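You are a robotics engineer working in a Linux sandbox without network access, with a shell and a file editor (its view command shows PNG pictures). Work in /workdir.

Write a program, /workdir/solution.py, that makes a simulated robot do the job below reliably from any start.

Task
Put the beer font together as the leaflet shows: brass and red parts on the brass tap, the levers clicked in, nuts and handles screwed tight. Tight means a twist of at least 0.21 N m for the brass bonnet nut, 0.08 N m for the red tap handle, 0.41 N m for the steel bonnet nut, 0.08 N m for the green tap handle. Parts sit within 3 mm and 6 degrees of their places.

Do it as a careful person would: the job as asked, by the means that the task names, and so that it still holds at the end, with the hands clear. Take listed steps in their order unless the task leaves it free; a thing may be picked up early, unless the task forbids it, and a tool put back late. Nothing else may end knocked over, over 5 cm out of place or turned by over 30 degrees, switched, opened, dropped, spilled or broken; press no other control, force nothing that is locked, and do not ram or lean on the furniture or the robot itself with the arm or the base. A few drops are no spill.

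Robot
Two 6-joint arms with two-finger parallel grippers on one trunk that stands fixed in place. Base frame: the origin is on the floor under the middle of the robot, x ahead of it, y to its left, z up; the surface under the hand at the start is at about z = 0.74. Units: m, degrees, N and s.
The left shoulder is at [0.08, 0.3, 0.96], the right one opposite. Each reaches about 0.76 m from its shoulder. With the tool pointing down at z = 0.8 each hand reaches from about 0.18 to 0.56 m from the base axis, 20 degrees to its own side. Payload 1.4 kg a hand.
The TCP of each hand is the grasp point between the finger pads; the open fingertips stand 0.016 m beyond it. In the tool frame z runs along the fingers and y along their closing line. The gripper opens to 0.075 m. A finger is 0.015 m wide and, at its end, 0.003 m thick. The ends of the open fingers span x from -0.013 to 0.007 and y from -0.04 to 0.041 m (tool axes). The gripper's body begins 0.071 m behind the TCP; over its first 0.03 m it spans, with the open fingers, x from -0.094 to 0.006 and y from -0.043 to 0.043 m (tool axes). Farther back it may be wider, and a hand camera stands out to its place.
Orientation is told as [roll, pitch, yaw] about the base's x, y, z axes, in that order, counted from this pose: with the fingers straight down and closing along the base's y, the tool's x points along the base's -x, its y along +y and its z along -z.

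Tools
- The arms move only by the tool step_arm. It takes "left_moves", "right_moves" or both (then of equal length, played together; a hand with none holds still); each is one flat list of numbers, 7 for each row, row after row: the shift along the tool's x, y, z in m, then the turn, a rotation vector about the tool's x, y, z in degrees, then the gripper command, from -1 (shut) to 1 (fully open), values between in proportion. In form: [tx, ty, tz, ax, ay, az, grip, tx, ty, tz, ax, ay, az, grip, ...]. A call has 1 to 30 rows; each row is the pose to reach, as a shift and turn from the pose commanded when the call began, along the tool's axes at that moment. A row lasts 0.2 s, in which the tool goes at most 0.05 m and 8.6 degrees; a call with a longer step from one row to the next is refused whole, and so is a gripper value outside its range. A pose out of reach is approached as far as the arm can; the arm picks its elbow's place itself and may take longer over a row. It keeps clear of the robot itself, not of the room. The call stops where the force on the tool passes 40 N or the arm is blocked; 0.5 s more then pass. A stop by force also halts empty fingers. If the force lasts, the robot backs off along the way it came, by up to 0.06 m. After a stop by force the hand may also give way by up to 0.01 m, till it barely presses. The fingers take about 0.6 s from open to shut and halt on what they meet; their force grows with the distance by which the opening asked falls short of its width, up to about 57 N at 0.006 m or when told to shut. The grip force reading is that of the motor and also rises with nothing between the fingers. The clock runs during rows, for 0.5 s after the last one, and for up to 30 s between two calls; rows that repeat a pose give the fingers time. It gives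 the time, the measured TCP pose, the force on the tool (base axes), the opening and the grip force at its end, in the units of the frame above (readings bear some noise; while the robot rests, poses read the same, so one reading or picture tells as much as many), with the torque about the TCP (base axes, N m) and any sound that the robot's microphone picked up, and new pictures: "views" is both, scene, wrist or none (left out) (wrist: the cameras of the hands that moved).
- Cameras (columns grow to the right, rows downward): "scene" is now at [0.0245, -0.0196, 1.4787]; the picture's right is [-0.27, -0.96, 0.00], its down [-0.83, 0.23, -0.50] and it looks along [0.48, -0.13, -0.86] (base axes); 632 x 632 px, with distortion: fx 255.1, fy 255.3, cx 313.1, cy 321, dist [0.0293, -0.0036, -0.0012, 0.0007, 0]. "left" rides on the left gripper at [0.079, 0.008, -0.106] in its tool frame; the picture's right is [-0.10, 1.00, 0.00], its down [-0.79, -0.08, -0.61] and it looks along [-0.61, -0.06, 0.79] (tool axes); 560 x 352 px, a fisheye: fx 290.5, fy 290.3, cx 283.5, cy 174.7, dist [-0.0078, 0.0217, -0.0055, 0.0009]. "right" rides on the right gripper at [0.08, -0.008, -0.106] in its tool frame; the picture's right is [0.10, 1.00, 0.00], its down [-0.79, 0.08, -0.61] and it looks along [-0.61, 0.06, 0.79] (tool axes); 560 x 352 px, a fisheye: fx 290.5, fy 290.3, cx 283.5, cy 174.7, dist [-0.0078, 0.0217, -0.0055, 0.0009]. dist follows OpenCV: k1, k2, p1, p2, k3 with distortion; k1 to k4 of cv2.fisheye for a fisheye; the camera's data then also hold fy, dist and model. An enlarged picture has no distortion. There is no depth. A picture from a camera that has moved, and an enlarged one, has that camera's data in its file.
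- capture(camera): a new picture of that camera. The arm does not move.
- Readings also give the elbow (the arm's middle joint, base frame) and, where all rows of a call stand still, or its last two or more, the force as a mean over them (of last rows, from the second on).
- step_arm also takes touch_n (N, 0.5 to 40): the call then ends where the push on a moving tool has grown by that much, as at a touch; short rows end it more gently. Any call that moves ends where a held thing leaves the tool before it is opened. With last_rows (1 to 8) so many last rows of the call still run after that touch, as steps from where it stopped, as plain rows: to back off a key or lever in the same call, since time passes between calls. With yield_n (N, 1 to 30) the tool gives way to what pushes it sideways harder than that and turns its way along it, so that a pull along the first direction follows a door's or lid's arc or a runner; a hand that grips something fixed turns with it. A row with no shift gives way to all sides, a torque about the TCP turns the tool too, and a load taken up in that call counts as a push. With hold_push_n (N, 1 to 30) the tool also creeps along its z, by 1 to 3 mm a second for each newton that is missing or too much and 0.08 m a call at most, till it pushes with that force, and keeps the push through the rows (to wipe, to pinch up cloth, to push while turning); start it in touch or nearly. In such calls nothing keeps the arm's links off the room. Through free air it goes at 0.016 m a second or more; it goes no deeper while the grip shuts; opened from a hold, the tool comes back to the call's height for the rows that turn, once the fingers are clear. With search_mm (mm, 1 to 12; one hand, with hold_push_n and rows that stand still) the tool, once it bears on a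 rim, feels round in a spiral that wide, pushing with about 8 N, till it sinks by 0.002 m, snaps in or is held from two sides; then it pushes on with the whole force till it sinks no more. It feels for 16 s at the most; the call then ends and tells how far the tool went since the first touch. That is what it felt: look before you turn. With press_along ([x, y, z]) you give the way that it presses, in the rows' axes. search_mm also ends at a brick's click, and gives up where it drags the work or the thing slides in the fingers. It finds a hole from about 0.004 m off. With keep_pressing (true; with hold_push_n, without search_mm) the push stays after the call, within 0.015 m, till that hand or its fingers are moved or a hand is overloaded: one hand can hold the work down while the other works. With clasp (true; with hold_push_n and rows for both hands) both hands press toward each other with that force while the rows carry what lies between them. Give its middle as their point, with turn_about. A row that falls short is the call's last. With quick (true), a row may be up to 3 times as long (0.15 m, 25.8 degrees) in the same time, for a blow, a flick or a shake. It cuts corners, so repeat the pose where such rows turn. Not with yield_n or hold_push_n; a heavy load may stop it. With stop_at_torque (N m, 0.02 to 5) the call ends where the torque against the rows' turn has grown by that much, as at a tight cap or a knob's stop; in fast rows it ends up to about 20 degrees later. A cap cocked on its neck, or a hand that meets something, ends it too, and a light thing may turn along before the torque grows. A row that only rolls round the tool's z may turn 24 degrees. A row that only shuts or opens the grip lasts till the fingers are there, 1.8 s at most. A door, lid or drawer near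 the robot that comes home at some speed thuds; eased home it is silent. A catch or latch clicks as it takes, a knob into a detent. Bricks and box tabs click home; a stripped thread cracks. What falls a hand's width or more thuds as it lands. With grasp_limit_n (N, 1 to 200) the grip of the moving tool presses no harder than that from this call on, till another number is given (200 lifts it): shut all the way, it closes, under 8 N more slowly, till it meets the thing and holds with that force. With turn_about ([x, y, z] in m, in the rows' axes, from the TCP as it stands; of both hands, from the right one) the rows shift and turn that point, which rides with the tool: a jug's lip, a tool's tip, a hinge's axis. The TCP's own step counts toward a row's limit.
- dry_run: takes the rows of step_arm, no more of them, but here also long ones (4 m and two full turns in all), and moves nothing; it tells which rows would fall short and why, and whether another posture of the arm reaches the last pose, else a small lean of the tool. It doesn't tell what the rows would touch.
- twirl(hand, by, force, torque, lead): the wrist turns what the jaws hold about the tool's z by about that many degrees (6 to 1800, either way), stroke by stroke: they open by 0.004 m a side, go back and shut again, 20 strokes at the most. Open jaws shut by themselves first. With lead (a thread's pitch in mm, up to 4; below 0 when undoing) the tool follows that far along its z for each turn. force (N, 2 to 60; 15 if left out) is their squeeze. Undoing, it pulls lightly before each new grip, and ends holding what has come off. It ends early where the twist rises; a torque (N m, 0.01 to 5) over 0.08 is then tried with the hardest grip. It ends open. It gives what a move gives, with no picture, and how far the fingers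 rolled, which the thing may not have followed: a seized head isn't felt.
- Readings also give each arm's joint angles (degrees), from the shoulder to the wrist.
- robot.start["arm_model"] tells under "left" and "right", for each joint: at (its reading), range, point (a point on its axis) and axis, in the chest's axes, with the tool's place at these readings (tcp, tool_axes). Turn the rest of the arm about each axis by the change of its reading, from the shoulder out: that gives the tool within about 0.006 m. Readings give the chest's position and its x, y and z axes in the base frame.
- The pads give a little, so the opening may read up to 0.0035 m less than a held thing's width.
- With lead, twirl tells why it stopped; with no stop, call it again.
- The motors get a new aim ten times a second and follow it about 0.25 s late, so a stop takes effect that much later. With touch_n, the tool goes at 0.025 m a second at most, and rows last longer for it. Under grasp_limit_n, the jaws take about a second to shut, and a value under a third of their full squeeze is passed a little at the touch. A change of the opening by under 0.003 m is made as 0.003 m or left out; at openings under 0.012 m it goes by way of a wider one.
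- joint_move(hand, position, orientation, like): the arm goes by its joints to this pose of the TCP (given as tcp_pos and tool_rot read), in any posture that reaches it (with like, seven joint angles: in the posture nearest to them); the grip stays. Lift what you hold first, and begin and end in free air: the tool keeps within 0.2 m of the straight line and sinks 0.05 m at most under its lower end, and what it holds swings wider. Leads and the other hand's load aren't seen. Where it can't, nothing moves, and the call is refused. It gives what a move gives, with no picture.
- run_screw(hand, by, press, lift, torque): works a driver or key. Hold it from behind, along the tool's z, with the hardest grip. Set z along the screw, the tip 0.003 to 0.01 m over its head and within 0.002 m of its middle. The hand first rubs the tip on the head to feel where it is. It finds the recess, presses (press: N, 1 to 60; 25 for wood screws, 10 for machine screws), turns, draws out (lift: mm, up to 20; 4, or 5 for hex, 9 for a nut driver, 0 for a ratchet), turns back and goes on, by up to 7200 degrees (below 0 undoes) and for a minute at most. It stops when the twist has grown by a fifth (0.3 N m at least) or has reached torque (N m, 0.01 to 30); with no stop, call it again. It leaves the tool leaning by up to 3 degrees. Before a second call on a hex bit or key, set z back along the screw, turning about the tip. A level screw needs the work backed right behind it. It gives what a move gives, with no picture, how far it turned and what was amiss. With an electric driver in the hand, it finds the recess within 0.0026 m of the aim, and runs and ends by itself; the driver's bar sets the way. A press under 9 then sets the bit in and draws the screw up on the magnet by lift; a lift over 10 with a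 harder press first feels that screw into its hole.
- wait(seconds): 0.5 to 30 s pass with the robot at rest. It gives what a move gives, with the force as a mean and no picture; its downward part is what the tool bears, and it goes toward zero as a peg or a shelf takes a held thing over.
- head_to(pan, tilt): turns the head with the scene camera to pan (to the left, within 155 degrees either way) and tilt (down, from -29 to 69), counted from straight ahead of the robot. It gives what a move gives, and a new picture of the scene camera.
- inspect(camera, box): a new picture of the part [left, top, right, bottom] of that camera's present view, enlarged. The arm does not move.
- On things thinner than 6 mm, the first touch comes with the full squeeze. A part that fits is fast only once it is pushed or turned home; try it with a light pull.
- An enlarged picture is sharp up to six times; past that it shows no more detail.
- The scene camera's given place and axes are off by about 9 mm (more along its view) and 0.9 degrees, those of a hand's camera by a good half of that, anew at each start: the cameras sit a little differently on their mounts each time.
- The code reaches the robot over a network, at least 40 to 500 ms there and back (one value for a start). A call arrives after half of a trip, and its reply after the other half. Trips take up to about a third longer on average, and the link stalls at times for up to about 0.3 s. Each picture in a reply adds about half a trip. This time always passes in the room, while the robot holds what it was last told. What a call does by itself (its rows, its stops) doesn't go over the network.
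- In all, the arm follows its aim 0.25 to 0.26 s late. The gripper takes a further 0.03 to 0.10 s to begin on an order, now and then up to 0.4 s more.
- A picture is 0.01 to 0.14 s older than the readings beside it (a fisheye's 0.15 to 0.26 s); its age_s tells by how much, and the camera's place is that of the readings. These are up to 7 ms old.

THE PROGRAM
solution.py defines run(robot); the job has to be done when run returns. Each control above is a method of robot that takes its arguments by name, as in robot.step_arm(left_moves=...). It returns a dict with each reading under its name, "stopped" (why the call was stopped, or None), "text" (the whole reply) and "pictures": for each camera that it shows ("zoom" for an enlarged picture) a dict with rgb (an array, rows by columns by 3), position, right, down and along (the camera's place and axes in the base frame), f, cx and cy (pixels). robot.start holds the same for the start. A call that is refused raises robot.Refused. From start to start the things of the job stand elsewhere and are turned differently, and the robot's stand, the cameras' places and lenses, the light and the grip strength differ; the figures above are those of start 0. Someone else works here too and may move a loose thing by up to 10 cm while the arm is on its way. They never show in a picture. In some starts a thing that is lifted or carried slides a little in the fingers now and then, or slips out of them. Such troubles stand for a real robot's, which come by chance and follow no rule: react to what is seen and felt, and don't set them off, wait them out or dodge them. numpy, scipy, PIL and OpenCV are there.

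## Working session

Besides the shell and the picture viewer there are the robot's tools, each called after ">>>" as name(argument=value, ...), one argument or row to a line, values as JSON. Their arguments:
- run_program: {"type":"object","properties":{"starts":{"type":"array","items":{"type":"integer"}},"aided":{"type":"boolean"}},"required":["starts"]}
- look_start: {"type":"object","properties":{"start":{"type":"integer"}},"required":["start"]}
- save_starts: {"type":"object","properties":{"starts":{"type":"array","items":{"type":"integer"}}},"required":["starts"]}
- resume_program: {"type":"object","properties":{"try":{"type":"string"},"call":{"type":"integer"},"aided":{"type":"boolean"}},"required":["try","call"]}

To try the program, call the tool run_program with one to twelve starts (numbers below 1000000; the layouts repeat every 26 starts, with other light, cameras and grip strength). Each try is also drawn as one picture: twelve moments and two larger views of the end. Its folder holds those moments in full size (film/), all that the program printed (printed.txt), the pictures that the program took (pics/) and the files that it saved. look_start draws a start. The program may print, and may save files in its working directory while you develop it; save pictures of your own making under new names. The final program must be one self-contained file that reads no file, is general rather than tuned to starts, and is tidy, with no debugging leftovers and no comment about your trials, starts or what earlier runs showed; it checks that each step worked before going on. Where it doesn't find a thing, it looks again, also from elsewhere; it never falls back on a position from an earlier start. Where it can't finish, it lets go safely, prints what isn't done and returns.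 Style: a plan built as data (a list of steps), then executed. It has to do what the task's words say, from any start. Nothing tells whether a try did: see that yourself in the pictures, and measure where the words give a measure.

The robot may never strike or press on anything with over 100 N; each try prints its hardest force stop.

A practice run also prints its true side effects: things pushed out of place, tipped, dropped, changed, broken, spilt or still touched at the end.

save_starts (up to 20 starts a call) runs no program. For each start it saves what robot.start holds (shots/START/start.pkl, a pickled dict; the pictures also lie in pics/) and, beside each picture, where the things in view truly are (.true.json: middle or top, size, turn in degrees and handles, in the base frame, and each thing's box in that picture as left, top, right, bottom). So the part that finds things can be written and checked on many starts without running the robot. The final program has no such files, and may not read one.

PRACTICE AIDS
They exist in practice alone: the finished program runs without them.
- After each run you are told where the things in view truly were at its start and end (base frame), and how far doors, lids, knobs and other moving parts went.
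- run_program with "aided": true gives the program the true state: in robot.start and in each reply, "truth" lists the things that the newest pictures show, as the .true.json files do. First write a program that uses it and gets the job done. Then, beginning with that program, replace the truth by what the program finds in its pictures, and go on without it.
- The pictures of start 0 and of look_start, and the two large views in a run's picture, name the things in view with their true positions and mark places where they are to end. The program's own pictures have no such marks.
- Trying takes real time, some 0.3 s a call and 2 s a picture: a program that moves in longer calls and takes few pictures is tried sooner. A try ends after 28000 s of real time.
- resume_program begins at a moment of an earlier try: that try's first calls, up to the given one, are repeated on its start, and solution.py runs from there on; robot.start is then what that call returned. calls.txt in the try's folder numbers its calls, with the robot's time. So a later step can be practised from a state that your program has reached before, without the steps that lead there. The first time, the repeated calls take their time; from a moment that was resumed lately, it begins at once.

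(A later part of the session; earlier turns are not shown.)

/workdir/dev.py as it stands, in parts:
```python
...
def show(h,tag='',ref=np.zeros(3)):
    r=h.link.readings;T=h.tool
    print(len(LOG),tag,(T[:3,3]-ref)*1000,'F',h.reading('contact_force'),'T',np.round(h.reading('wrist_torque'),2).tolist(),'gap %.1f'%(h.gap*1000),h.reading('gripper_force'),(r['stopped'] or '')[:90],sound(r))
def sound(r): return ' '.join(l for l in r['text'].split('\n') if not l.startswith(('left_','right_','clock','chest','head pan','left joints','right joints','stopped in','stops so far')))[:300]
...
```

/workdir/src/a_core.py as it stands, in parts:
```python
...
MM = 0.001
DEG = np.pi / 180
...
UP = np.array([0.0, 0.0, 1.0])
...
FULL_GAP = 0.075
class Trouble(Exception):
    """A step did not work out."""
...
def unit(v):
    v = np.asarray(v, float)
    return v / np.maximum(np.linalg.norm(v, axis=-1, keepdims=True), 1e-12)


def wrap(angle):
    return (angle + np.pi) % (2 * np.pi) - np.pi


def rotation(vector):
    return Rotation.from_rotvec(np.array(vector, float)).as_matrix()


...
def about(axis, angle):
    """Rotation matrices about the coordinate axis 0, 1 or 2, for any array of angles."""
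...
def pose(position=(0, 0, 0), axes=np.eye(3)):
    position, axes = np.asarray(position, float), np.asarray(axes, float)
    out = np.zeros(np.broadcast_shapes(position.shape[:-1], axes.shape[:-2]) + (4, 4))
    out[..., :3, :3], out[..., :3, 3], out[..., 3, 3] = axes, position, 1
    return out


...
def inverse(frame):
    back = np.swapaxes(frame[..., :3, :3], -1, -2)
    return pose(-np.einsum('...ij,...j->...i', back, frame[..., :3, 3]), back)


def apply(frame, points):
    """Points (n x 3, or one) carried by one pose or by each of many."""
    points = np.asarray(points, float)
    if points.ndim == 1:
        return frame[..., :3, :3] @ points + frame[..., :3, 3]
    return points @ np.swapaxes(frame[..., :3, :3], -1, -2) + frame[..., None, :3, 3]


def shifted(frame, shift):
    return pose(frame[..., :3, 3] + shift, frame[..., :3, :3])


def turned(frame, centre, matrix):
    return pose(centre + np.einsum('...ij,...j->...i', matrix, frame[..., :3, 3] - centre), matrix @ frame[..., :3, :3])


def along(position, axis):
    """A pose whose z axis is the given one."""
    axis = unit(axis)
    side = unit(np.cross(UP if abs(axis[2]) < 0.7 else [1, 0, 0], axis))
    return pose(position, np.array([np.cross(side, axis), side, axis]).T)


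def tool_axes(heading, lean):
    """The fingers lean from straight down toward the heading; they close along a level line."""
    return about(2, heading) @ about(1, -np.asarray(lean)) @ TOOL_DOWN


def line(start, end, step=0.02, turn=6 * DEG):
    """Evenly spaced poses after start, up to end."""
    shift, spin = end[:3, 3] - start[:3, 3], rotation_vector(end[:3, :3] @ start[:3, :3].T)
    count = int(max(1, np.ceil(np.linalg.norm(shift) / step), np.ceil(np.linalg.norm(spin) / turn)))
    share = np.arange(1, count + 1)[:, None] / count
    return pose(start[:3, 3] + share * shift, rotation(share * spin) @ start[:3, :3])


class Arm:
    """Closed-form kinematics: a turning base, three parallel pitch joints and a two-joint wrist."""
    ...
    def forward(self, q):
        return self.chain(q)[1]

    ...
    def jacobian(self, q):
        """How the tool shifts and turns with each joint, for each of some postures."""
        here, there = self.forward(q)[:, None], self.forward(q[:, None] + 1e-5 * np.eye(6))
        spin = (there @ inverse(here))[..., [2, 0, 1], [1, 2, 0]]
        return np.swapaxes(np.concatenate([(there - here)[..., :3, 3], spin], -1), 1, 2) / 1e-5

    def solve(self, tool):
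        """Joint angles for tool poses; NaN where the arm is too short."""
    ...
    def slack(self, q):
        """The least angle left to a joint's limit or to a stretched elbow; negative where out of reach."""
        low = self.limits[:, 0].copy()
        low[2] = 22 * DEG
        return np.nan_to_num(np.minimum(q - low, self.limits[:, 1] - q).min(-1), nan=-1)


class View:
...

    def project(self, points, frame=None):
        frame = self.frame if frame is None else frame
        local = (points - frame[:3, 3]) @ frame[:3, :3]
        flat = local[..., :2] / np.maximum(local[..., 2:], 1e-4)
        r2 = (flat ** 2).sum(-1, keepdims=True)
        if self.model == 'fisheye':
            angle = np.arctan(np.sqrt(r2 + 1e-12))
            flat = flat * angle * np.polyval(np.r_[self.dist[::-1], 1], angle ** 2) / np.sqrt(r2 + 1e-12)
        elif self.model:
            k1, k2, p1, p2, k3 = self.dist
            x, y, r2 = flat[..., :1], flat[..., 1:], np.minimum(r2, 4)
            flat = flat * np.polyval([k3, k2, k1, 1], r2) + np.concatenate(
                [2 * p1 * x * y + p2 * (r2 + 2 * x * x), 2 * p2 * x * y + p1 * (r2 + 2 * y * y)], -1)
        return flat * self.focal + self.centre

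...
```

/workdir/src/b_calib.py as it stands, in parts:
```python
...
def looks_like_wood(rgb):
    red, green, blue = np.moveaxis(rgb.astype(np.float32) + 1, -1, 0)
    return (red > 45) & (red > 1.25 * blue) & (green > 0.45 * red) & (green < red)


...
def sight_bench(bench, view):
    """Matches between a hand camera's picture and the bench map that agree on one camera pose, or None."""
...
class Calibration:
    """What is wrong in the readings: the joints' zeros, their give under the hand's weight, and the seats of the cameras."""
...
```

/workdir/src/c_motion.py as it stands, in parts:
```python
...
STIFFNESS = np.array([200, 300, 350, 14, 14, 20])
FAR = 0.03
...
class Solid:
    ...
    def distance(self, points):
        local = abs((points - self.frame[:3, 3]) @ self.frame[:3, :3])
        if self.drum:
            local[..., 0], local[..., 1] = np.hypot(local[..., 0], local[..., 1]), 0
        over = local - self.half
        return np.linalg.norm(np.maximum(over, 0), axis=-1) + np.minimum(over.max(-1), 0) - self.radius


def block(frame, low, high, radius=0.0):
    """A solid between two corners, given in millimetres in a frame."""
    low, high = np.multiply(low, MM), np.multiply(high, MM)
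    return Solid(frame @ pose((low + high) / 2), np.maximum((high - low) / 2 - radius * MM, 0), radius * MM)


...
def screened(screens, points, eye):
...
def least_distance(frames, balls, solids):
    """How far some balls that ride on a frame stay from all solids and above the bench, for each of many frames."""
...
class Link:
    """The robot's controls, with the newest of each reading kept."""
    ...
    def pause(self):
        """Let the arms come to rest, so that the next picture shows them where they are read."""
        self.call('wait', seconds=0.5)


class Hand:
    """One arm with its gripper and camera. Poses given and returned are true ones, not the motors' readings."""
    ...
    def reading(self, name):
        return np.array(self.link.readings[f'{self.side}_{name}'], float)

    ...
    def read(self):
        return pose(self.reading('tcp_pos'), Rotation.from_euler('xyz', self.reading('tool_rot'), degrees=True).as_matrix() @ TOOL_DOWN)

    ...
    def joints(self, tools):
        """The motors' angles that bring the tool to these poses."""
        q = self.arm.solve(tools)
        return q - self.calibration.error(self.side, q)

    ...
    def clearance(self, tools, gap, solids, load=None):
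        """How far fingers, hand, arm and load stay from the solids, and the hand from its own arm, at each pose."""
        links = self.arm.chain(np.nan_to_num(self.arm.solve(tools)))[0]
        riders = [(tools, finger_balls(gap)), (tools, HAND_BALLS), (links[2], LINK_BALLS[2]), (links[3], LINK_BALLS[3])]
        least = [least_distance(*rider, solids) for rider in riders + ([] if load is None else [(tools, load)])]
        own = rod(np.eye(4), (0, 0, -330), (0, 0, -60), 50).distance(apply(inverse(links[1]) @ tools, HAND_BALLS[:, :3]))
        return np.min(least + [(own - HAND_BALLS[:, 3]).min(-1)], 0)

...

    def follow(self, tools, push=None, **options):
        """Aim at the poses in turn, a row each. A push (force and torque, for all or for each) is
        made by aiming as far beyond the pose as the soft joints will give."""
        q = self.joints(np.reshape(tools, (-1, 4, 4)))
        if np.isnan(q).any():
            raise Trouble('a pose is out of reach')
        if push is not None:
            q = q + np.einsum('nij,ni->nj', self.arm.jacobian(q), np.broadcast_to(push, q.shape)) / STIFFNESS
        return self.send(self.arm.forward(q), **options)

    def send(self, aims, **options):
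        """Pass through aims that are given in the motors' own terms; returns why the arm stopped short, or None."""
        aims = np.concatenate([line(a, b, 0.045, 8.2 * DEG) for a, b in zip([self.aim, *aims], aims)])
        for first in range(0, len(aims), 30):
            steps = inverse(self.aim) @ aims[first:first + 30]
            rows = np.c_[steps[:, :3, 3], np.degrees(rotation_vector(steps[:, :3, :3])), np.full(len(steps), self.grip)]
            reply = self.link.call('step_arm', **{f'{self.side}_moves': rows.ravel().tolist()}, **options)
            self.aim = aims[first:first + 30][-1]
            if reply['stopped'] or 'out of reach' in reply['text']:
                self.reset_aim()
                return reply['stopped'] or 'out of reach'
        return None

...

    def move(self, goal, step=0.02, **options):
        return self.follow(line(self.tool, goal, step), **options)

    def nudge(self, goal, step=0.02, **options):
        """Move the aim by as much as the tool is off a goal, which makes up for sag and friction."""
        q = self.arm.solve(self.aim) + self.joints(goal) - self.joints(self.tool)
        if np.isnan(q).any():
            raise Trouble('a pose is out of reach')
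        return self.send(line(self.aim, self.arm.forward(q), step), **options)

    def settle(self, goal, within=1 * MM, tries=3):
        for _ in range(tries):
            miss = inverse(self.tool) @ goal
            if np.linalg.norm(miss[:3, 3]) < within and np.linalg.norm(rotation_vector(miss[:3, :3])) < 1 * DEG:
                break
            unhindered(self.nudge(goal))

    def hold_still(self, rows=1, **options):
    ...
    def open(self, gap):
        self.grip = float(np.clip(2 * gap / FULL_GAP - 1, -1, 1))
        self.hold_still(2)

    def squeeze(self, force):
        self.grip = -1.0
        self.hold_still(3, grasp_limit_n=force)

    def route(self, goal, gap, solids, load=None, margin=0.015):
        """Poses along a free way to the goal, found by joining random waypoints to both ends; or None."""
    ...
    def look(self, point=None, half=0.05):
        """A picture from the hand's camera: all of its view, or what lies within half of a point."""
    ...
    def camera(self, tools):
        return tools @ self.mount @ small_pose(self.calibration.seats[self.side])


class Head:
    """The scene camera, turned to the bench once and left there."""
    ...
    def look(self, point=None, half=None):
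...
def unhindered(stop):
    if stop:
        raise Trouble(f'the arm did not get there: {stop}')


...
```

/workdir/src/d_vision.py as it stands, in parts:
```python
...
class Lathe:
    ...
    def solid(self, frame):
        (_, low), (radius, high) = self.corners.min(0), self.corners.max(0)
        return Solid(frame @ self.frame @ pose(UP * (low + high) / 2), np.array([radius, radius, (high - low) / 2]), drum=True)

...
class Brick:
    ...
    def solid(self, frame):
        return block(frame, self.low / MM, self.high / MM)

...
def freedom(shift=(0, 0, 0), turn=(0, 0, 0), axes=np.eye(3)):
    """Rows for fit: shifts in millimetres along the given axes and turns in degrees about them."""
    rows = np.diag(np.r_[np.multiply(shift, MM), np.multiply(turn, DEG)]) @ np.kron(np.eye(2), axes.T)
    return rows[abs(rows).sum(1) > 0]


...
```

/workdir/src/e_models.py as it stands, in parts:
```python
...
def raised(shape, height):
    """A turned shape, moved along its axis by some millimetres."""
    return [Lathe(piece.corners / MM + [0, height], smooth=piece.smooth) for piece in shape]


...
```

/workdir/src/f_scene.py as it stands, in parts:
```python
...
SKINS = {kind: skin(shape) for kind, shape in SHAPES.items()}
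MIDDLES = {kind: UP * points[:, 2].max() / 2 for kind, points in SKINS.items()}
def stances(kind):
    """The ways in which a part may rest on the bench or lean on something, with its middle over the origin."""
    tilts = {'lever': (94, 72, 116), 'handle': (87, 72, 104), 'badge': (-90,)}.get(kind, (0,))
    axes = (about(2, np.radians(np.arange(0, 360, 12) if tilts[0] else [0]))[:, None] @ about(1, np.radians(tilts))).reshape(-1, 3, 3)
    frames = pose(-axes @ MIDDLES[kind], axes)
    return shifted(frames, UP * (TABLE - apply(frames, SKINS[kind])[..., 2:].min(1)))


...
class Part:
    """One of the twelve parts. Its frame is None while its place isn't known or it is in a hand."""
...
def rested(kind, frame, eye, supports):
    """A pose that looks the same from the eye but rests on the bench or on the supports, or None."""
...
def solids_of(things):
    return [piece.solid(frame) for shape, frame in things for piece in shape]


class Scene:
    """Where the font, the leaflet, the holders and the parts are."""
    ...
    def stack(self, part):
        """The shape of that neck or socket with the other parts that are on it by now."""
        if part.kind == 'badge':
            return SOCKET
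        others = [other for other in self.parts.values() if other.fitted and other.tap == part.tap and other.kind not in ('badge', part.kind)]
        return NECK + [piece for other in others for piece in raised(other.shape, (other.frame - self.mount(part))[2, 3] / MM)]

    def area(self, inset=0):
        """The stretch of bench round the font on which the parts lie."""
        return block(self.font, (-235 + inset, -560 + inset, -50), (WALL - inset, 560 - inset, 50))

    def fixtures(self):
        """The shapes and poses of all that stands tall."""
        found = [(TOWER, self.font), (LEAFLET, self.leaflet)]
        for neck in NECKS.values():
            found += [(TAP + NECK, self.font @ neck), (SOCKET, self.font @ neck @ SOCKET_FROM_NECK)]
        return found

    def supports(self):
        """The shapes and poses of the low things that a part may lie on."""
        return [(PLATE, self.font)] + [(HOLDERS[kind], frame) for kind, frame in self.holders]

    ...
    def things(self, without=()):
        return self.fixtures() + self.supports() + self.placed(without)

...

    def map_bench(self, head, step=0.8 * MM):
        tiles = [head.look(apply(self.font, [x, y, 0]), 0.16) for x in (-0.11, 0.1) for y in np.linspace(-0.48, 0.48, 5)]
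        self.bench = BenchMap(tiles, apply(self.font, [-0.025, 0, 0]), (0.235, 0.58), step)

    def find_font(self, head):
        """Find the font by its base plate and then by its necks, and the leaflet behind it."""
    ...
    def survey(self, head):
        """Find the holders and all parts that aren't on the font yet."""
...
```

```bash
cd /workdir; sed -i '/self.font = shifted(self.font, (TABLE/d' src/f_scene.py
cat > src/g_plan.py <<'E'


# ---------------------------------------------------------------------------------------------- grips and ways

TIP_CORNERS = np.array([[7, 0, 16], [-5, 0, 16]]) * MM
HOVER = 35 * MM
RETREAT = pose([0, 0, -45 * MM])


def grip(lean, beyond, low, flipped=False):
    """The tool's pose in the frame of a turned part: the fingertips reach beyond its axis and down to low (millimetres)."""
    axes = tool_axes(0, lean * DEG) @ about(2, flipped * np.pi)
    corners = TIP_CORNERS @ axes.T
    return pose([beyond * MM - corners[:, 0].max(), 0, low * MM - corners[:, 2].min()], axes)


def upright_grips(*lows):
    return [(grip(lean, 7, low), abs(lean - 35) / 200 + 0.2 * k) for k, low in enumerate(lows) for lean in (-15, 0, 12, 24, 32, 40, 47, 54)]


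def side_grips(beyond, *lows):
    """Grips across a long part, the first low being the best. Those that are flipped serve to turn it round on the bench."""
    return [(grip(lean, beyond, low, flipped), abs(lean - 90) / 150 + 0.3 * k)
            for k, low in enumerate(lows) for lean in (62, 76, 90, 104, 118) for flipped in (False, True)]


def rim_grips():
    leans, rolls = (np.radians(angles).ravel() for angles in np.meshgrid(range(20, 91, 10), range(-45, 46, 15)))
    axes = about(0, rolls) @ tool_axes(0, leans)
    return list(zip(pose(UP * 52 * MM - axes @ UP * 5 * MM, axes), 0.2 * abs(rolls) + 0.1 * abs(leans - 50 * DEG)))


@dataclass
class Fitting:
    """How a kind of part is held and put on. The heights are those of its foot over the neck or socket."""
    grips: list       # poses of the tool in the part's frame, each with a penalty
    width: float      # between the pads
    squeeze: float
    ready: float      # clear of the tap
    entry: float      # where it has to be lined up
    release: float
    seat: float
    hole: float = 0   # how far above its foot it has to be lined up


FITTINGS = {
    'badge': Fitting(rim_grips(), 61 * MM, 30, 18 * MM, 0, -17 * MM, -16.5 * MM),
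    'lever': Fitting(side_grips(3.5, 31), 8 * MM, 45, 16 * MM, 0, -18 * MM, -18 * MM),
    'ring': Fitting(upright_grips(-4, 0.3), 21 * MM, 20, 52 * MM, 36 * MM, 7 * MM, 0),
    'nut': Fitting(upright_grips(2), 31 * MM, 30, 48 * MM, 21 * MM, -4 * MM, -8 * MM, hole=15 * MM),
    'collar': Fitting(upright_grips(1), 20 * MM, 25, 50 * MM, 36 * MM, 12 * MM, 10 * MM),
    'handle': Fitting(side_grips(7, 3, 24), 19.5 * MM, 45, 52 * MM, 36 * MM, 27 * MM, 20.5 * MM),
}


def opening(kind, spare=16 * MM):
    return min(FITTINGS[kind].width + spare, FULL_GAP)


def upward(tools):
    """The way up that keeps a part between the fingers."""
    closing = tools[..., :3, 1]
    return unit(UP - closing * closing[..., 2:])


def rate(hand, passes, gap, solids):
    """How easily a hand gets through some poses (first axis), for each of many choices: 0 is barely, 1 is well."""
    quality = hand.slack(passes).min(0) / (12 * DEG)
    reached = quality > 0
    if reached.any():
        room = hand.clearance(passes[:, reached].reshape(-1, 4, 4), gap, solids).reshape(len(passes), -1).min(0)
        quality[reached] = np.minimum(quality[reached], room / (12 * MM))
    return quality


def in_sight(eyes, point, solids):
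    """From which of some places nothing blocks the view of a point."""
    probes = point + (eyes - point)[:, None] * np.linspace(0.12, 0.9, 14)[:, None]
    return least_distance(pose(probes.reshape(-1, 3)), np.zeros((1, 4)), solids).reshape(probes.shape[:2]).min(1) > 1 * MM


@dataclass
class Way:
    """A hand takes a part from source to target with one grip. Both frames are spun about the part's axis to suit the hand."""
    hand: Hand
    grip: np.ndarray
    source: np.ndarray
    target: np.ndarray
    quality: float
    merit: float
    to_tap: bool = True


class Planner:
    """Chooses the hand and the grip for one part."""

    def __init__(self, hands, scene, part):
        self.hands, self.scene, self.part, self.fitting = hands, scene, part, FITTINGS[part.kind]
        self.grips, self.penalties = map(np.array, zip(*self.fitting.grips))
        self.spins = pose(axes=about(2, np.radians([0] if part.kind == 'badge' else range(0, 360, 10))))
        self.solids = scene.solids([part])
        self.at_tap = self.options(scene.mount(part), self.tap_passes, scene.solids_round(part), self.fitting.ready)

    def bench_passes(self, tools):
        return np.array([shifted(tools, share * HOVER * upward(tools)) for share in (0, 0.5, 1)])

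    def tap_passes(self, tools):
        released = shifted(tools, UP * self.fitting.release)
        return np.array([released, released @ RETREAT, shifted(tools, UP * self.fitting.ready)])

    def options(self, frame, passes, solids, rise=0.0):
        """For each hand and grip, the best spin of a part's frame and how good that is."""
        frames = (frame if self.part.kind == 'badge' else along(frame[:3, 3], frame[:3, 2])) @ self.spins
        tools = passes(frames @ self.grips[:, None])
        qualities = np.array([rate(hand, tools, opening(self.part.kind), solids) for hand in self.hands])
        for hand, quality in zip(self.hands, qualities):
            possible = quality > 0
            if possible.any():
                seen = in_sight(hand.camera(tools[-1][possible])[:, :3, 3], apply(frame, MIDDLES[self.part.kind]) + UP * rise, solids)
                quality[possible] *= np.where(seen, 1, 0.3)
        merits = np.minimum(qualities, 1.5) + 0.02 * qualities - abs(tools[0, ..., 2, 1]) * (abs(frame[2, 2]) < 0.7)
        best = merits.argmax(-1)
        return frames[best], np.take_along_axis(qualities, best[..., None], -1)[..., 0]

    def on_bench(self, frame):
        return self.options(frame, self.bench_passes, self.solids)

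    def join(self, start, end):
        """The best way between two places, given the options at each."""
        quality = np.minimum(np.minimum(start[1], end[1]), 1)
        merit = quality * (1 - self.penalties + 0.05 * (np.minimum(start[1], 2) + np.minimum(end[1], 2)))
        hand, k = np.unravel_index(merit.argmax(), merit.shape)
        return Way(self.hands[hand], self.grips[k], start[0][hand, k], end[0][hand, k], quality[hand, k], merit[hand, k], end is self.at_tap)

    def way(self):
        """The way to the tap or, if that is poor, to a free spot on the bench from which there is a good one."""
        here = self.on_bench(self.part.frame)
        best = self.join(here, self.at_tap)
        bar = best.merit + 0.15
        for frame in self.scene.free_spots(self.part.kind, 60) if best.merit < 0.4 and here[1].max() > 0 else ():
            there = self.on_bench(frame)
            first, second = self.join(here, there), self.join(there, self.at_tap)
            merit = min(first.quality, second.merit)
            if merit > bar or best.quality <= 0 < merit:
                best, bar = first, merit
            if bar > 0.8 * min(here[1].max(), 1) and second.merit > 0.7 and best is first:
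                break
        if best.quality <= 0:
            raise Trouble('no hand can take it')
        return best


SIGHT = unit([-0.35, 0, 0.94])


def spotter_pose(spotter, worker, point, marks, solids, obstacles):
    """A pose from which the idle hand's camera sees some marks round a point, across the working hand's view; or None."""
    headings, leans, distances = (a.ravel() for a in np.meshgrid(np.radians(range(-110, 111, 10)), np.radians(range(25, 91, 13)), (0.26, 0.31, 0.37)))
    axes = tool_axes(headings, leans)
    tools = pose(point - np.einsum('nij,nj->ni', axes, spotter.mount[:3, 3] + distances[:, None] * SIGHT), axes)
    tools = np.concatenate([[spotter.tool], tools])
    quality = np.minimum(rate(spotter, tools[None], spotter.gap, obstacles + worker.solids()) / 2, 1)
    tools, quality = tools[quality > 0.4], quality[quality > 0.4]
    if not len(tools):
        return None
    cameras, screens = spotter.camera(tools), worker.screens(worker.tool)
    offsets = point - cameras[:, :3, 3]
    facing = np.einsum('nij,j,ni->n', tools[:, :3, :3], SIGHT, unit(offsets)) > np.cos(12 * DEG)
    across = np.linalg.norm(np.cross(unit(offsets), unit(point - worker.camera(worker.tool)[:3, 3])), axis=-1)
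    seen = np.array([1 - screened(screens, marks, eye).mean() for eye in cameras[:, :3, 3]])
    merit = facing * in_sight(cameras[:, :3, 3], point, solids) * quality ** 0.5 * across * seen / np.linalg.norm(offsets, axis=-1) ** 0.5
    merit *= np.where(abs(tools - spotter.tool).max((1, 2)) < 1e-9, 1.25, 1)
    return tools[merit.argmax()] if merit.max() > 0.25 else None


@dataclass
class Thread:
    """How a part is screwed down: squeezes in newtons, twists in newton metres."""
    turns: float
    low: float       # of the fingertips over the part's foot, in millimetres
    squeeze: float   # while running it down; the pads slip before the thread can strip
    stop: float
    final_squeeze: float
    needed: float
    aim: float


THREADS = {
    ('nut', 'brass'): Thread(3, 2, 18, 0.17, 28, 0.21, 0.38),
    ('nut', 'steel'): Thread(3, 2, 25, 0.2, 60, 0.41, 0.7),
    ('handle', 'brass'): Thread(4, 4, 25, 0.14, 45, 0.08, 0.27),
    ('handle', 'steel'): Thread(4, 4, 25, 0.14, 45, 0.08, 0.27),
}


def stroke_plan(hands, scene, part):
    """The hand, the grip and the headings, from first to last, of the longest easy clockwise stroke round a part."""
    fitting, headings, best = FITTINGS[part.kind], np.radians(range(120, -121, -5)), (0,)
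    frames, solids = pose(scene.mount(part)[:3, 3], about(2, headings)), scene.solids_round(part)
    for hand, lean in itertools.product(hands, (62, 70, 80, 90)):
        held = grip(lean, 10, THREADS[part.kind, part.tap].low)
        tools = shifted(frames @ held, UP * fitting.seat)
        quality = rate(hand, np.array([tools, tools @ RETREAT, shifted(tools, UP * 8 * MM)]), opening(part.kind), solids)
        for first, count in itertools.product(range(len(headings)), range(7, 24)):
            span = quality[first:first + count]
            merit = len(span) * min(span.min(), 0.8) + np.minimum(span, 2).mean()
            if span.min() > 0.3 and merit > best[0]:
                best = merit, hand, held, headings[first:first + count]
    if not best[0]:
        raise Trouble('no hand can turn it')
    return best[1:]


def calibration_poses(hand, scene, solids, count):
    """Poses with widely differing joint angles, in each of which the hand's camera looks at bare wood."""
    random, tries = np.random.default_rng(0), 6000
    wood = scene.wood(0.16)
    spots = random.choice(scene.bench.points[wood >= min(0.6, np.percentile(wood, 80))], tries)
    axes = tool_axes(random.uniform(-120, 120, tries) * DEG, random.uniform(-35, 22, tries) * DEG) @ about(0, random.uniform(-28, 28, tries) * DEG)
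    rays = axes @ hand.mount[:3, 2]
    tools = pose(spots - rays * random.uniform(0.24, 0.34, (tries, 1)) - axes @ hand.mount[:3, 3], axes)
    tools = tools[(rays[:, 2] < -0.55) & (hand.slack(tools) > 15 * DEG)][:500]
    tools = tools[hand.clearance(tools, FULL_GAP, solids) > 0.9 * FAR]
    q, chosen = hand.joints(tools) * [2, 2, 2, 1.5, 1.5, 0.6], [0]
    while len(chosen) < min(count, len(tools)):
        chosen.append(cdist(q, q[chosen]).min(1).argmax())
    return tools[chosen[:len(tools)]]
E
python - <<'E'
f='/workdir/src/f_scene.py';s=open(f).read()
s=s.replace('''    def map_bench(self''','''    def solids_round(self, part):
        """The same without the neck or socket that takes a part, and without what is on it."""
        mount = self.mount(part)[:3, 3]
        return [solid for solid in self.solids([part]) if np.linalg.norm((solid.frame[:3, 3] - mount)[:2]) > 4 * MM or solid.frame[2, 3] < mount[2] - 20 * MM]

    def wood(self, side):
        """For each place on the bench map, the share of bare wood in a square round it."""
        bare = looks_like_wood(self.bench.rgb) * self.bench.seen * (self.area().distance(self.bench.points) < 0)
        return cv2.blur(bare.astype(np.float32), (int(side / self.bench.step),) * 2, borderType=cv2.BORDER_CONSTANT)

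    def free_spots(self, kind, count):
        """Some poses in which a part could be laid down on bare wood."""
        random, size = np.random.default_rng(len(self.refuted)), 2 * MIDDLES[kind][2]
        places = self.bench.points[self.wood(size + 30 * MM) > 0.9]
        if not len(places):
            return []
        flat = [stance for stance in stances(kind) if np.isclose(stance[2, 2], stances(kind)[0][2, 2])]
        frames = shifted(random.choice(flat, 600), random.choice(places, 600) * [1, 1, 0])
        points = np.c_[SKINS[kind][::4], np.zeros(len(SKINS[kind][::4]))]
        room = least_distance(shifted(frames, UP * 5 * MM), points, self.solids())
        return frames[room > 15 * MM][:count]

    def map_bench(self''')
open(f,'w').write(s)
f='/workdir/src/c_motion.py';s=open(f).read()
a=s.index("    def follow(self, tools, push=None");b=s.index("    def send(self")
s=s[:a]+'''    def follow(self, tools, lead=0.0, **options):
        """Aim at the poses in turn, a row each; lead is by how much the joints are aimed beyond them."""
        return self.send(self.joints(np.reshape(tools, (-1, 4, 4))) + lead, **options)

    def give(self, forces):
        """How far the soft joints give way to each of some forces on the tool."""
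        return np.atleast_2d(forces) @ self.arm.jacobian(self.q[None])[0, :3] / STIFFNESS

    def press(self, forces):
        """Push with the forces in turn, a row each, and then ease off."""
        return self.send(self.arm.solve(self.aim) + self.give([*forces, (0, 0, 0)]))

    @property
    def lead(self):
        """By how much the joints are aimed beyond where sag and friction have left them."""
        return self.arm.solve(self.aim) - self.joints(self.tool)

'''+s[b:]
s=s.replace('''    def send(self, aims, **options):
        """Pass through aims that are given in the motors' own terms; returns why the arm stopped short, or None."""
''','''    def send(self, q, **options):
        """Pass through aims that are given as the motors' angles; returns why the arm stopped short, or None."""
        if np.isnan(q).any():
            raise Trouble('a pose is out of reach')
        aims = self.arm.forward(q)
''')
a=s.index("    def move(self, goal, step=0.02");b=s.index("    def settle(self")
s=s[:a]+'''    def move(self, goal, step=0.02):
        """Go straight to a pose, keeping the present lead, which makes up for sag and friction."""
        unhindered(self.follow(line(self.tool, goal, step), self.lead))

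'''+s[b:]
s=s.replace("            unhindered(self.nudge(goal))\n","            self.move(goal)\n")
open(f,'w').write(s)
E
cat > src/h_job.py <<'E'


# ---------------------------------------------------------------------------------------------- the job

PARKED = {'left': pose([0.25, 0.55, 1.0], tool_axes(50 * DEG, 0)), 'right': pose([0.25, -0.55, 1.0], tool_axes(-50 * DEG, 0))}
FINE = (1.2 * MM, 0.5 * MM, 0.2 * MM)
ATTEMPTS = 6


def across(view, point):
    """Axes at a point whose z is a camera's line of sight."""
    return along(point, point - view.position)[:3, :3]


@dataclass
class Hold:
    """A part in a hand. Error is where the hand is seen to be at the tap, less where it is reckoned to be."""
    part: Part
    way: Way
    held: np.ndarray
    error: np.ndarray

    @property
    def frame(self):
        return shifted(self.way.hand.tool @ self.held, self.error)

    @property
    def load(self):
        points = apply(self.held, SKINS[self.part.kind][::3])
        return np.c_[points, np.zeros(len(points))]

    def tool_for(self, frame, rise=0.0):
        return shifted(frame @ inverse(self.held), UP * rise - self.error)


class Job:
    """The steps of the plan, and what they share."""

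    def __init__(self, robot):
        self.link = Link(robot)
        self.calibration = Calibration({side: Arm(robot.start, side) for side in PARKED})
        self.hands = [Hand(self.link, side, self.calibration) for side in PARKED]
        self.scene, self.head, self.hold, self.calibrated = Scene(), None, None, False

    # ------------------------------------------------------------------ moving about

    def other(self, hand):
        return self.hands[hand is self.hands[0]]

    def busy(self, hand):
        return self.hold is not None and self.hold.way.hand is hand

    def make_room(self, hand, tools):
        """Park the other arm if it is near any of these poses."""
        other = self.other(hand)
        with_it, without = (hand.clearance(tools, hand.gap, solids) for solids in (other.solids(), []))
        if (with_it < np.minimum(without, 25 * MM)).any() and not self.busy(other):
            self.park(other)

    def travel(self, hand, goal, solids=None, margin=15 * MM):
        """Take a hand, with what it holds, along a free way to a pose."""
        other = self.other(hand)
        solids = self.scene.solids() if solids is None else solids
        load = self.hold.load if self.busy(hand) else None
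        way = hand.route(goal, hand.gap, solids + other.solids(), load, margin)
        if way is None and not self.busy(other) and not self.parked(other):
            way = other.route(PARKED[other.side], other.gap, self.scene.solids() + hand.solids())
            if way is not None:
                unhindered(other.follow(way))
                way = hand.route(goal, hand.gap, solids + other.solids(), load, margin)
        if way is None:
            way = hand.route(goal, hand.gap, solids + other.solids(), load, margin / 2)
        if way is None:
            raise Trouble('there is no free way')
        unhindered(hand.follow(way))

    def parked(self, hand):
        return np.linalg.norm((hand.tool - PARKED[hand.side])[:3, 3]) < 40 * MM

    def park(self, *hands):
        for hand in hands:
            if not self.parked(hand):
                self.travel(hand, PARKED[hand.side])

    # ------------------------------------------------------------------ getting to know the bench

    def prepare(self):
        """Find the font, calibrate both arms against the grain of the bench, and find the parts."""
        scene = self.scene
        if self.head is None:
            for hand in self.hands:
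                hand.move(shifted(hand.tool, UP * 0.08), 0.04)
                hand.move(PARKED[hand.side], 0.04)
            self.head = Head(self.link, self.calibration)
        scene.find_font(self.head)
        scene.map_bench(self.head, 1 * MM)
        solids = scene.solids() + [block(scene.font, (-250, -600, 0), (200, 600, 105))]
        for hand in self.hands:
            self.sight_bench_from(hand, calibration_poses(hand, scene, solids + self.other(hand).solids(), 16), solids)
        if self.calibration.fit(self.head.lens.told) > 0.8:
            self.calibration.sights.clear()
            raise Trouble('the pictures of the hands and of the head disagree')
        self.calibrated = True
        scene.find_font(self.head)
        scene.survey(self.head)

    def sight_bench_from(self, hand, tools, solids, wanted=9):
        """Collect sights of the bench from the first of some poses, the nearest each time, and from further ones if need be."""
        waiting, spare, count = list(tools[:wanted]), list(tools[wanted:]), 0
        while waiting:
            tool = waiting.pop(int(np.argmin(abs(hand.joints(np.array(waiting)) - hand.q).sum(1))))
            self.travel(hand, tool, solids, 25 * MM)
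            self.link.pause()
            view = hand.look()
            sight = sight_bench(self.scene.bench, view)
            if sight:
                self.calibration.sights.append((hand.side, hand.q, view, *sight))
                count += 1
            elif spare:
                waiting.append(spare.pop(0))
        self.travel(hand, PARKED[hand.side], solids, 25 * MM)
        if count < 6:
            raise Trouble(f'the {hand.side} camera sees too little of the bench')

    # ------------------------------------------------------------------ on the bench

    def spot_on_bench(self, hand, part, frame):
        """The pose of a part that lies under a hand, near a guess, and how well it fits the picture."""
        self.link.pause()
        middle = MIDDLES[part.kind]
        view = hand.look(apply(frame, middle), 0.025 + middle[2])
        up, side, _ = across(view, apply(frame, middle)).T
        if abs(side[2]) > abs(up[2]):
            up, side = side, up
        deep = np.array([1, 1, 0.2]) * up
        ways = [np.r_[3.5 * MM * side, 0, 0, 0], np.r_[3 * MM * deep / (deep @ up), 0, 0, 0]]
        if part.kind == 'badge' or frame[2, 2] < 0.7:
            ways += [np.r_[0, 0, 0, 3 * DEG * UP], np.r_[0, 0, 0, 2 * DEG * frame[:3, 1]]]
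        guesses = [frame]
        if part.kind == 'lever':
            guesses.append(turned(frame, apply(frame, middle), rotation(np.pi * frame[:3, 0])))
        fits = [fit([view], part.shape, guess, ways, middle, (2 * MM, 0.8 * MM, 0.25 * MM), cover=self.scene.things([part])) for guess in guesses]
        return max(fits, key=lambda item: item[1] + 0.03 * (item is fits[0]))

    def take(self, part, way):
        """Pick a part up. Returns False if it turns out to lie otherwise than the way was planned for."""
        hand, fitting, source = way.hand, FITTINGS[part.kind], way.source
        rise = HOVER * upward(source @ way.grip)
        hand.open(opening(part.kind))
        self.make_room(hand, shifted(source @ way.grip, [0 * rise, rise]))
        self.travel(hand, shifted(source @ way.grip, rise))
        for _ in range(3):
            hand.settle(shifted(source @ way.grip, rise), 2 * MM)
            frame, score = self.spot_on_bench(hand, part, source)
            if score < 0.28:
                self.scene.refuted.append((part, part.middle))
                raise Trouble('it is not where it was seen')
            if frame[:3, 2] @ source[:3, 2] < 0.9:
                part.frame = rested(part.kind, frame, hand.camera(hand.tool)[:3, 3], solids_of(self.scene.supports()))
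                return False
            change, source = np.linalg.norm(apply(frame, way.grip[:3, 3]) - apply(source, way.grip[:3, 3])), frame
            if change < 4 * MM:
                break
        hand.move(source @ way.grip, 8 * MM)
        hand.settle(source @ way.grip, 0.8 * MM, 2)
        hand.squeeze(fitting.squeeze)
        if abs(hand.gap - fitting.width) > 5 * MM:
            raise Trouble('the fingers did not close on it')
        held = inverse(hand.tool) @ source
        held = shifted(held, [0, -apply(held, UP * way.grip[2, 3])[1], 0])
        way.source, part.frame, self.hold = source, None, Hold(part, way, held, np.zeros(3))
        hand.move(shifted(hand.tool, UP * 40 * MM), 8 * MM)
        self.check_hold()
        return True

    def check_hold(self):
        hold = self.hold
        if abs(hold.way.hand.gap - FITTINGS[hold.part.kind].width) > 5 * MM:
            self.hold = None
            raise Trouble('it slipped from the fingers')

    def look_at_hold(self, view, size=1.0):
        """Find out how the part sits between the fingers; size scales how far it may have slid and swung."""
        hold, tool = self.hold, self.hold.way.hand.tool
        ways = freedom((1.5 * size, 0.4, 1.5 * size), (0.7, 3 * size, 0.7), tool[:3, :3])
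        frame, score = fit([view], hold.part.shape, tool @ hold.held, ways, UP * hold.way.grip[2, 3], FINE)
        hold.held = inverse(tool) @ frame
        return score

    def lay_down(self, frame):
        """Set the held part down on the bench in a pose."""
        hold = self.hold
        hand, part = hold.way.hand, hold.part
        hold.error = np.zeros(3)
        goal = hold.tool_for(frame, 0.5 * MM)
        above = shifted(goal, UP * HOVER)
        self.make_room(hand, np.array([goal, above]))
        self.travel(hand, above)
        hand.settle(above, 1.5 * MM)
        self.check_hold()
        hand.move(goal, 6 * MM)
        hand.open(opening(part.kind))
        part.frame, self.hold = frame, None
        hand.move(shifted(hand.tool, HOVER * upward(hand.tool)), 10 * MM)

    # ------------------------------------------------------------------ at the tap

    def post_spotter(self, hand, part, frame):
        """Bring the idle hand's camera to bear on a part at the tap. Returns that hand, or the head if it can't."""
        spotter, scene = self.other(hand), self.scene
        marks = apply(frame, SKINS[part.kind])
        marks = marks[marks[:, 2] < frame[2, 3] + 25 * MM]
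        point = scene.mount(part)[:3, 3] + UP * FITTINGS[part.kind].entry
        tool = spotter_pose(spotter, hand, point, marks, scene.solids_round(part), scene.solids())
        if tool is None:
            return self.head
        if not np.allclose(tool, spotter.tool):
            self.travel(spotter, tool, margin=20 * MM)
        return spotter

    def register(self, view, part, frame, size=3.0):
        """Shift a picture's camera till the tap appears where it is reckoned to be; the part, at a pose, covers some of it."""
        mount, cover = self.scene.mount(part), [(part.shape, frame)] + self.scene.fixtures()[:1]
        ways = freedom((size, size, 0), axes=across(view, mount[:3, 3]))
        found, score = fit([view], self.scene.stack(part), mount, ways, blurs=(0.6 * size * MM, 0.6 * MM, 0.2 * MM), cover=cover, pull=0.002)
        if score < 0.2:
            raise Trouble('the tap is not clearly in sight')
        view.shift((mount - found)[:3, 3])
        return (mount - found)[:3, 3]

    def focus(self, part, frame):
        """The middle and the half size of what a picture of a part at the tap has to show."""
        low = self.scene.mount(part)[:3, 3] - UP * 22 * MM
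        high = frame[:3, 3] + UP * max(min(2 * MIDDLES[part.kind][2], 60 * MM), low[2] + 60 * MM - frame[2, 3])
        return (low + high) / 2, 0.5 * (high - low)[2] + 12 * MM

    def observe(self, spotter, size=1.0):
        """See where the held part is against the tap, with the hand's own camera and the spotter's."""
        hold, scene = self.hold, self.scene
        hand, part = hold.way.hand, hold.part
        self.link.pause()
        self.check_hold()
        own, side = (eye.look(*self.focus(part, hold.frame)) for eye in (hand, spotter))
        self.look_at_hold(own, size)
        own.shift(hold.error)
        hold.error = hold.error + self.register(own, part, hold.frame, 1.5 * size)
        screens = hand.screens(shifted(hand.tool, hold.error))
        side.screens = screens
        self.register(side, part, hold.frame)
        side.screens = screens
        hole = UP * FITTINGS[part.kind].hole
        ways = np.r_[freedom((0.4, 0.4, 1.5 * size), axes=across(own, hold.frame[:3, 3])), freedom(turn=(1.5, 1.5, 1.5 * (part.kind == 'badge')))]
        frame, score = fit([own, side], part.shape, hold.frame, ways, hole, FINE, cover=[(scene.stack(part), scene.mount(part))])
        if score < 0.2:
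            raise Trouble('it is not clearly seen in the hand')
        hold.error = hold.error + apply(frame, hole) - apply(hold.frame, hole)
        hold.held = inverse(shifted(hand.tool, hold.error)) @ frame
        return inverse(hold.way.target) @ frame

    def line_up(self, spotter, height, within):
        """Bring the held part upright over the tap at a height."""
        hold = self.hold
        hand, hole = hold.way.hand, UP * FITTINGS[hold.part.kind].hole
        for _ in range(4):
            goal = hold.tool_for(hold.way.target, height)
            hand.move(goal, 4 * MM)
            hand.settle(goal, 0.4 * MM)
            seen = self.observe(spotter)
            if np.linalg.norm(apply(seen, hole)[:2]) < within and seen[2, 2] > np.cos(2.5 * DEG):
                return

    def thread_on(self, spotter):
        """Lower the held part till it has entered, lining it up anew whenever it is held up."""
        hold = self.hold
        hand, fitting = hold.way.hand, FITTINGS[hold.part.kind]
        for attempt in range(4):
            self.line_up(spotter, fitting.entry + 3.5 * MM, 0.7 * MM)
            hand.move(hold.tool_for(hold.way.target, fitting.entry - 5 * MM), 2 * MM)
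            if self.observe(spotter)[2, 3] < fitting.entry - 2.5 * MM:
                return
            hand.press(wiggle(2, 2 + attempt))
            if self.observe(spotter)[2, 3] < fitting.entry - 2.5 * MM:
                return
        raise Trouble('it does not go on')

    def click_in(self, heard):
        """Push the held lever home till it snaps; heard is how many sounds there were before it went in."""
        for force in (6, 10, 14, 18, 22):
            if len(self.link.sounds) > heard:
                return
            self.hold.way.hand.press(wiggle(force, 1.5))
        if len(self.link.sounds) == heard:
            raise Trouble('it does not click in')

    def put_on(self):
        """Carry the held part to its tap, put it on, let go and see that it is there."""
        hold = self.hold
        hand, part, target, fitting = hold.way.hand, hold.part, hold.way.target, FITTINGS[hold.part.kind]
        ready = hold.tool_for(target, fitting.ready)
        self.make_room(hand, np.array([ready, hold.tool_for(target, fitting.release) @ RETREAT]))
        self.travel(hand, shifted(ready, UP * 8 * MM))
        hand.move(ready)
        self.check_hold()
        spotter = self.post_spotter(hand, part, hold.frame)
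        self.observe(spotter, 2)
        goal = hold.tool_for(target, fitting.ready - 5 * MM)
        hand.move(goal, 4 * MM)
        hand.settle(goal)
        self.thread_on(spotter)
        heard = len(self.link.sounds)
        hand.move(hold.tool_for(target, fitting.release), 4 * MM)
        if part.kind == 'lever':
            self.click_in(heard)
        for attempt in range(3):
            height = self.observe(spotter)[2, 3]
            if height < fitting.release + 1.5 * MM:
                break
            hand.move(hold.tool_for(target, fitting.release), 2 * MM)
            hand.press(wiggle(2, 2 + attempt))
        else:
            raise Trouble('it does not go all the way on')
        hand.open(opening(part.kind))
        rest = fitting.release if (part.kind, part.tap) in THREADS else fitting.seat
        part.frame, self.hold = shifted(target, UP * rest), None
        hand.move(hand.tool @ RETREAT, 10 * MM)
        self.confirm(part, [hand, spotter], rest)

    def height_on_tap(self, part, eyes, height):
        """How high a part that should sit at some height on its tap is seen there, and how well it fits the pictures."""
        scene, views = self.scene, []
        frame = shifted(scene.mount(part), UP * height)
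        self.link.pause()
        for eye in eyes:
            views.append(eye.look(*self.focus(part, frame)))
            views[-1].screens += [screen for hand in self.hands if hand is not eye for screen in hand.screens(hand.tool)]
            self.register(views[-1], part, frame)
        found, score = fit(views, part.shape, frame, freedom((0.4, 0.4, 2), (1.5, 1.5, 0)), blurs=FINE, cover=[(scene.stack(part), scene.mount(part))])
        return (found - scene.mount(part))[2, 3], score

    def confirm(self, part, eyes, height):
        seen, score = self.height_on_tap(part, eyes, height)
        if score < 0.25 or abs(seen - height) > 1.8 * MM:
            raise Trouble('it is not seen in its place')
        part.frame, part.fitted = shifted(self.scene.mount(part), UP * height), True

    def fit(self, kind, tap):
        """Put a part on its tap, if need be by way of a spot on the bench where it can be gripped anew."""
        part = self.scene.parts[kind, tap]
        for _ in range(5):
            if part.frame is None:
                raise Trouble('it is not found')
            way = Planner(self.hands, self.scene, part).way()
            if not self.take(part, way):
                continue
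            if way.to_tap:
                return self.put_on()
            self.lay_down(way.target)
        raise Trouble('there is no good grip on it')

    # ------------------------------------------------------------------ screwing

    def screw(self, kind, tap):
        part, scene = self.scene.parts[kind, tap], self.scene
        fitting, thread, mount = FITTINGS[kind], THREADS[kind, tap], scene.mount(part)[:3, 3]
        hand, held, headings = stroke_plan(self.hands, scene, part)
        arc = pose(part.frame[:3, 3], about(2, headings)) @ held
        hand.open(opening(kind, 22 * MM))
        self.make_room(hand, arc)
        self.travel(hand, arc[-1] @ RETREAT)
        hand.move(arc[-1], 10 * MM)
        rows, shifts, leads = [], [], []
        for way in (arc[-1:], arc[::-2], arc[:1]):
            unhindered(hand.follow(way, hand.lead))
            if len(way) == 1:
                hand.settle(way[0])
                self.link.pause()
                view = hand.look(*self.focus(part, part.frame))
                rows.append(across(view, mount).T[:2])
                shifts.append(rows[-1] @ self.register_whole(view, part))
                leads.append(hand.lead)
        error = np.linalg.lstsq(np.concatenate(rows + [0.2 * np.eye(3)]), np.concatenate(shifts + [np.zeros(3)]), rcond=None)[0]
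        arc, lead, centre = shifted(arc, -error), np.mean(leads, 0), mount - error
        hand.open(opening(kind, 12 * MM))
        start, drift, angle = part.frame[2, 3] - mount[2], np.zeros(3), 0.0
        pitch = (fitting.release - fitting.seat) / thread.turns
        for count in range(int(2.5 * thread.turns * 2 * np.pi / np.ptp(headings)) + 4):
            sunk = min(pitch * angle / (2 * np.pi), start - fitting.seat)
            unhindered(hand.follow(shifted(arc[:1], -UP * sunk), lead))
            hand.squeeze(thread.squeeze)
            if abs(hand.gap - fitting.width) > 5 * MM:
                raise Trouble('the fingers did not close on it')
            share = np.linspace(0, 1, len(arc))[:, None]
            stroke = shifted(arc, share * drift - UP * (sunk + share * pitch * np.ptp(headings) / (2 * np.pi) + (count < 2) * 1.5 * MM))
            stop = hand.follow(stroke[1:], lead, stop_at_torque=thread.stop)
            reached = np.abs(wrap(np.arctan2(-hand.tool[0, 1], hand.tool[1, 1]) - headings)).argmin()
            angle += headings[0] - headings[reached]
            force = hand.reading('contact_force') * [1, 1, count >= 2]
            if not stop and np.linalg.norm(force) > 3:
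                drift += 0.8 * hand.arm.jacobian(hand.q[None])[0, :3] @ hand.give(force)[0]
            hand.open(opening(kind, 12 * MM))
            unhindered(hand.follow(shifted(np.r_[arc[:reached + 1][::-3], arc[:1]], -UP * sunk), lead))
            if stop and self.tighten(hand, kind, thread, shifted(arc[0], -UP * sunk), centre, lead, drift / np.ptp(headings)):
                break
        else:
            raise Trouble('it does not get tight')
        hand.move(hand.tool @ RETREAT, 10 * MM)
        self.confirm(part, [hand], fitting.seat)

    def register_whole(self, view, part):
        """By how much a picture's camera is off, judged from the tap with a part on it."""
        mount = self.scene.mount(part)
        shape = self.scene.stack(part) + raised(part.shape, (part.frame - mount)[2, 3] / MM)
        found, score = fit([view], shape, mount, freedom((3, 3, 0), axes=across(view, mount[:3, 3])), blurs=(2 * MM, 0.6 * MM, 0.2 * MM), pull=0.002)
        if score < 0.2:
            raise Trouble('the tap is not clearly in sight')
        return (mount - found)[:3, 3]

    def tighten(self, hand, kind, thread, tool, centre, lead, drift):
        """Turn on in small steps with a firm grip, reading the twist after each. Returns whether the part is tight."""
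        hand.squeeze(thread.final_squeeze)
        twists = []
        for angle in np.radians(range(3, 40, 3)):
            goal = shifted(turned(tool, centre, about(2, -angle)), angle * drift)
            unhindered(hand.follow([goal] * 3, lead))
            twists.append((hand.reading('wrist_torque') + np.cross(hand.tool[:3, 3] - centre, hand.reading('contact_force')))[2])
            if len(twists) > 1 and min(twists[-2:]) > 0.9 * thread.aim and twists[-1] > thread.aim:
                break
        hand.open(opening(kind, 14 * MM))
        unhindered(hand.follow(turned(tool, centre, about(2, np.linspace(-angle, 0, 5))), lead))
        return np.mean(twists[-2:]) > 0.95 * thread.aim or np.median(twists[-5:]) > 1.25 * thread.needed + 0.1

    # ------------------------------------------------------------------ the whole

    def finish(self):
        self.park(*self.hands)

    def let_go(self):
        """Put back what a hand holds and take both hands away."""
        if self.hold is not None:
            hand, fitting = self.hold.way.hand, FITTINGS[self.hold.part.kind]
            below = (self.hold.way.target - self.hold.frame)[:3, 3] + UP * fitting.ready
            if np.linalg.norm(below[:2]) < 15 * MM and below[2] > 0:
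                hand.move(shifted(hand.tool, UP * below[2]), 4 * MM)
            self.lay_down(self.hold.way.source)
        for hand in self.hands:
            if hand.grip < 0 and hand.reading('gripper_force') > 5:
                hand.open(hand.gap + 16 * MM if hand.gap > 3 * MM else 30 * MM)
                hand.move(hand.tool @ RETREAT, 10 * MM)
        self.park(*self.hands)

    def recover(self):
        with contextlib.suppress(Trouble, self.link.robot.Refused):
            self.let_go()
        if self.calibrated:
            self.scene.survey(self.head)

    def execute(self, plan):
        for done, (action, *arguments) in enumerate(plan):
            for _ in range(ATTEMPTS):
                try:
                    getattr(self, action)(*arguments)
                    break
                except (Trouble, self.link.robot.Refused) as trouble:
                    print(f'{describe(action, *arguments)}: {trouble}')
                    self.recover()
            else:
                print('Not done: ' + '; '.join(describe(*step) for step in plan[done:]))
                return
        print('The beer font is put together.')


def wiggle(down, sideways):
    """Forces that push down while they circle twice."""
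    angles = np.linspace(0, 4 * np.pi, 9)
    return [(0, 0, -down)] + list(np.c_[sideways * np.cos(angles), sideways * np.sin(angles), np.full(9, -down)]) + [(0, 0, -down)]


def describe(action, *part):
    return f'{action} the {Part(*part)}' if part else action


TAP_STEPS = [('fit', 'lever'), ('fit', 'ring'), ('fit', 'nut'), ('screw', 'nut'), ('fit', 'collar'), ('fit', 'handle'), ('screw', 'handle')]
PLAN = [
    ('prepare',),
    ('fit', 'badge', 'brass'),
    ('fit', 'badge', 'steel'),
    *[(action, kind, tap) for tap in ('brass', 'steel') for action, kind in TAP_STEPS],
    ('finish',),
]


def run(robot):
    Job(robot).execute(PLAN)
E
python - <<'E'
f='/workdir/src/a_core.py';s=open(f).read()
s=s.replace('''    def project(self, points, frame=None):''','''    def shift(self, shift):
        """Move the camera, and with it the things that block its view."""
        self.frame = shifted(self.frame, shift)
        self.screens = [np.c_[faces[:, :3], faces[:, 3] - faces[:, :3] @ shift] for faces in self.screens]

    def project(self, points, frame=None):''')
open(f,'w').write(s)
E
```

```text
(no output)
```

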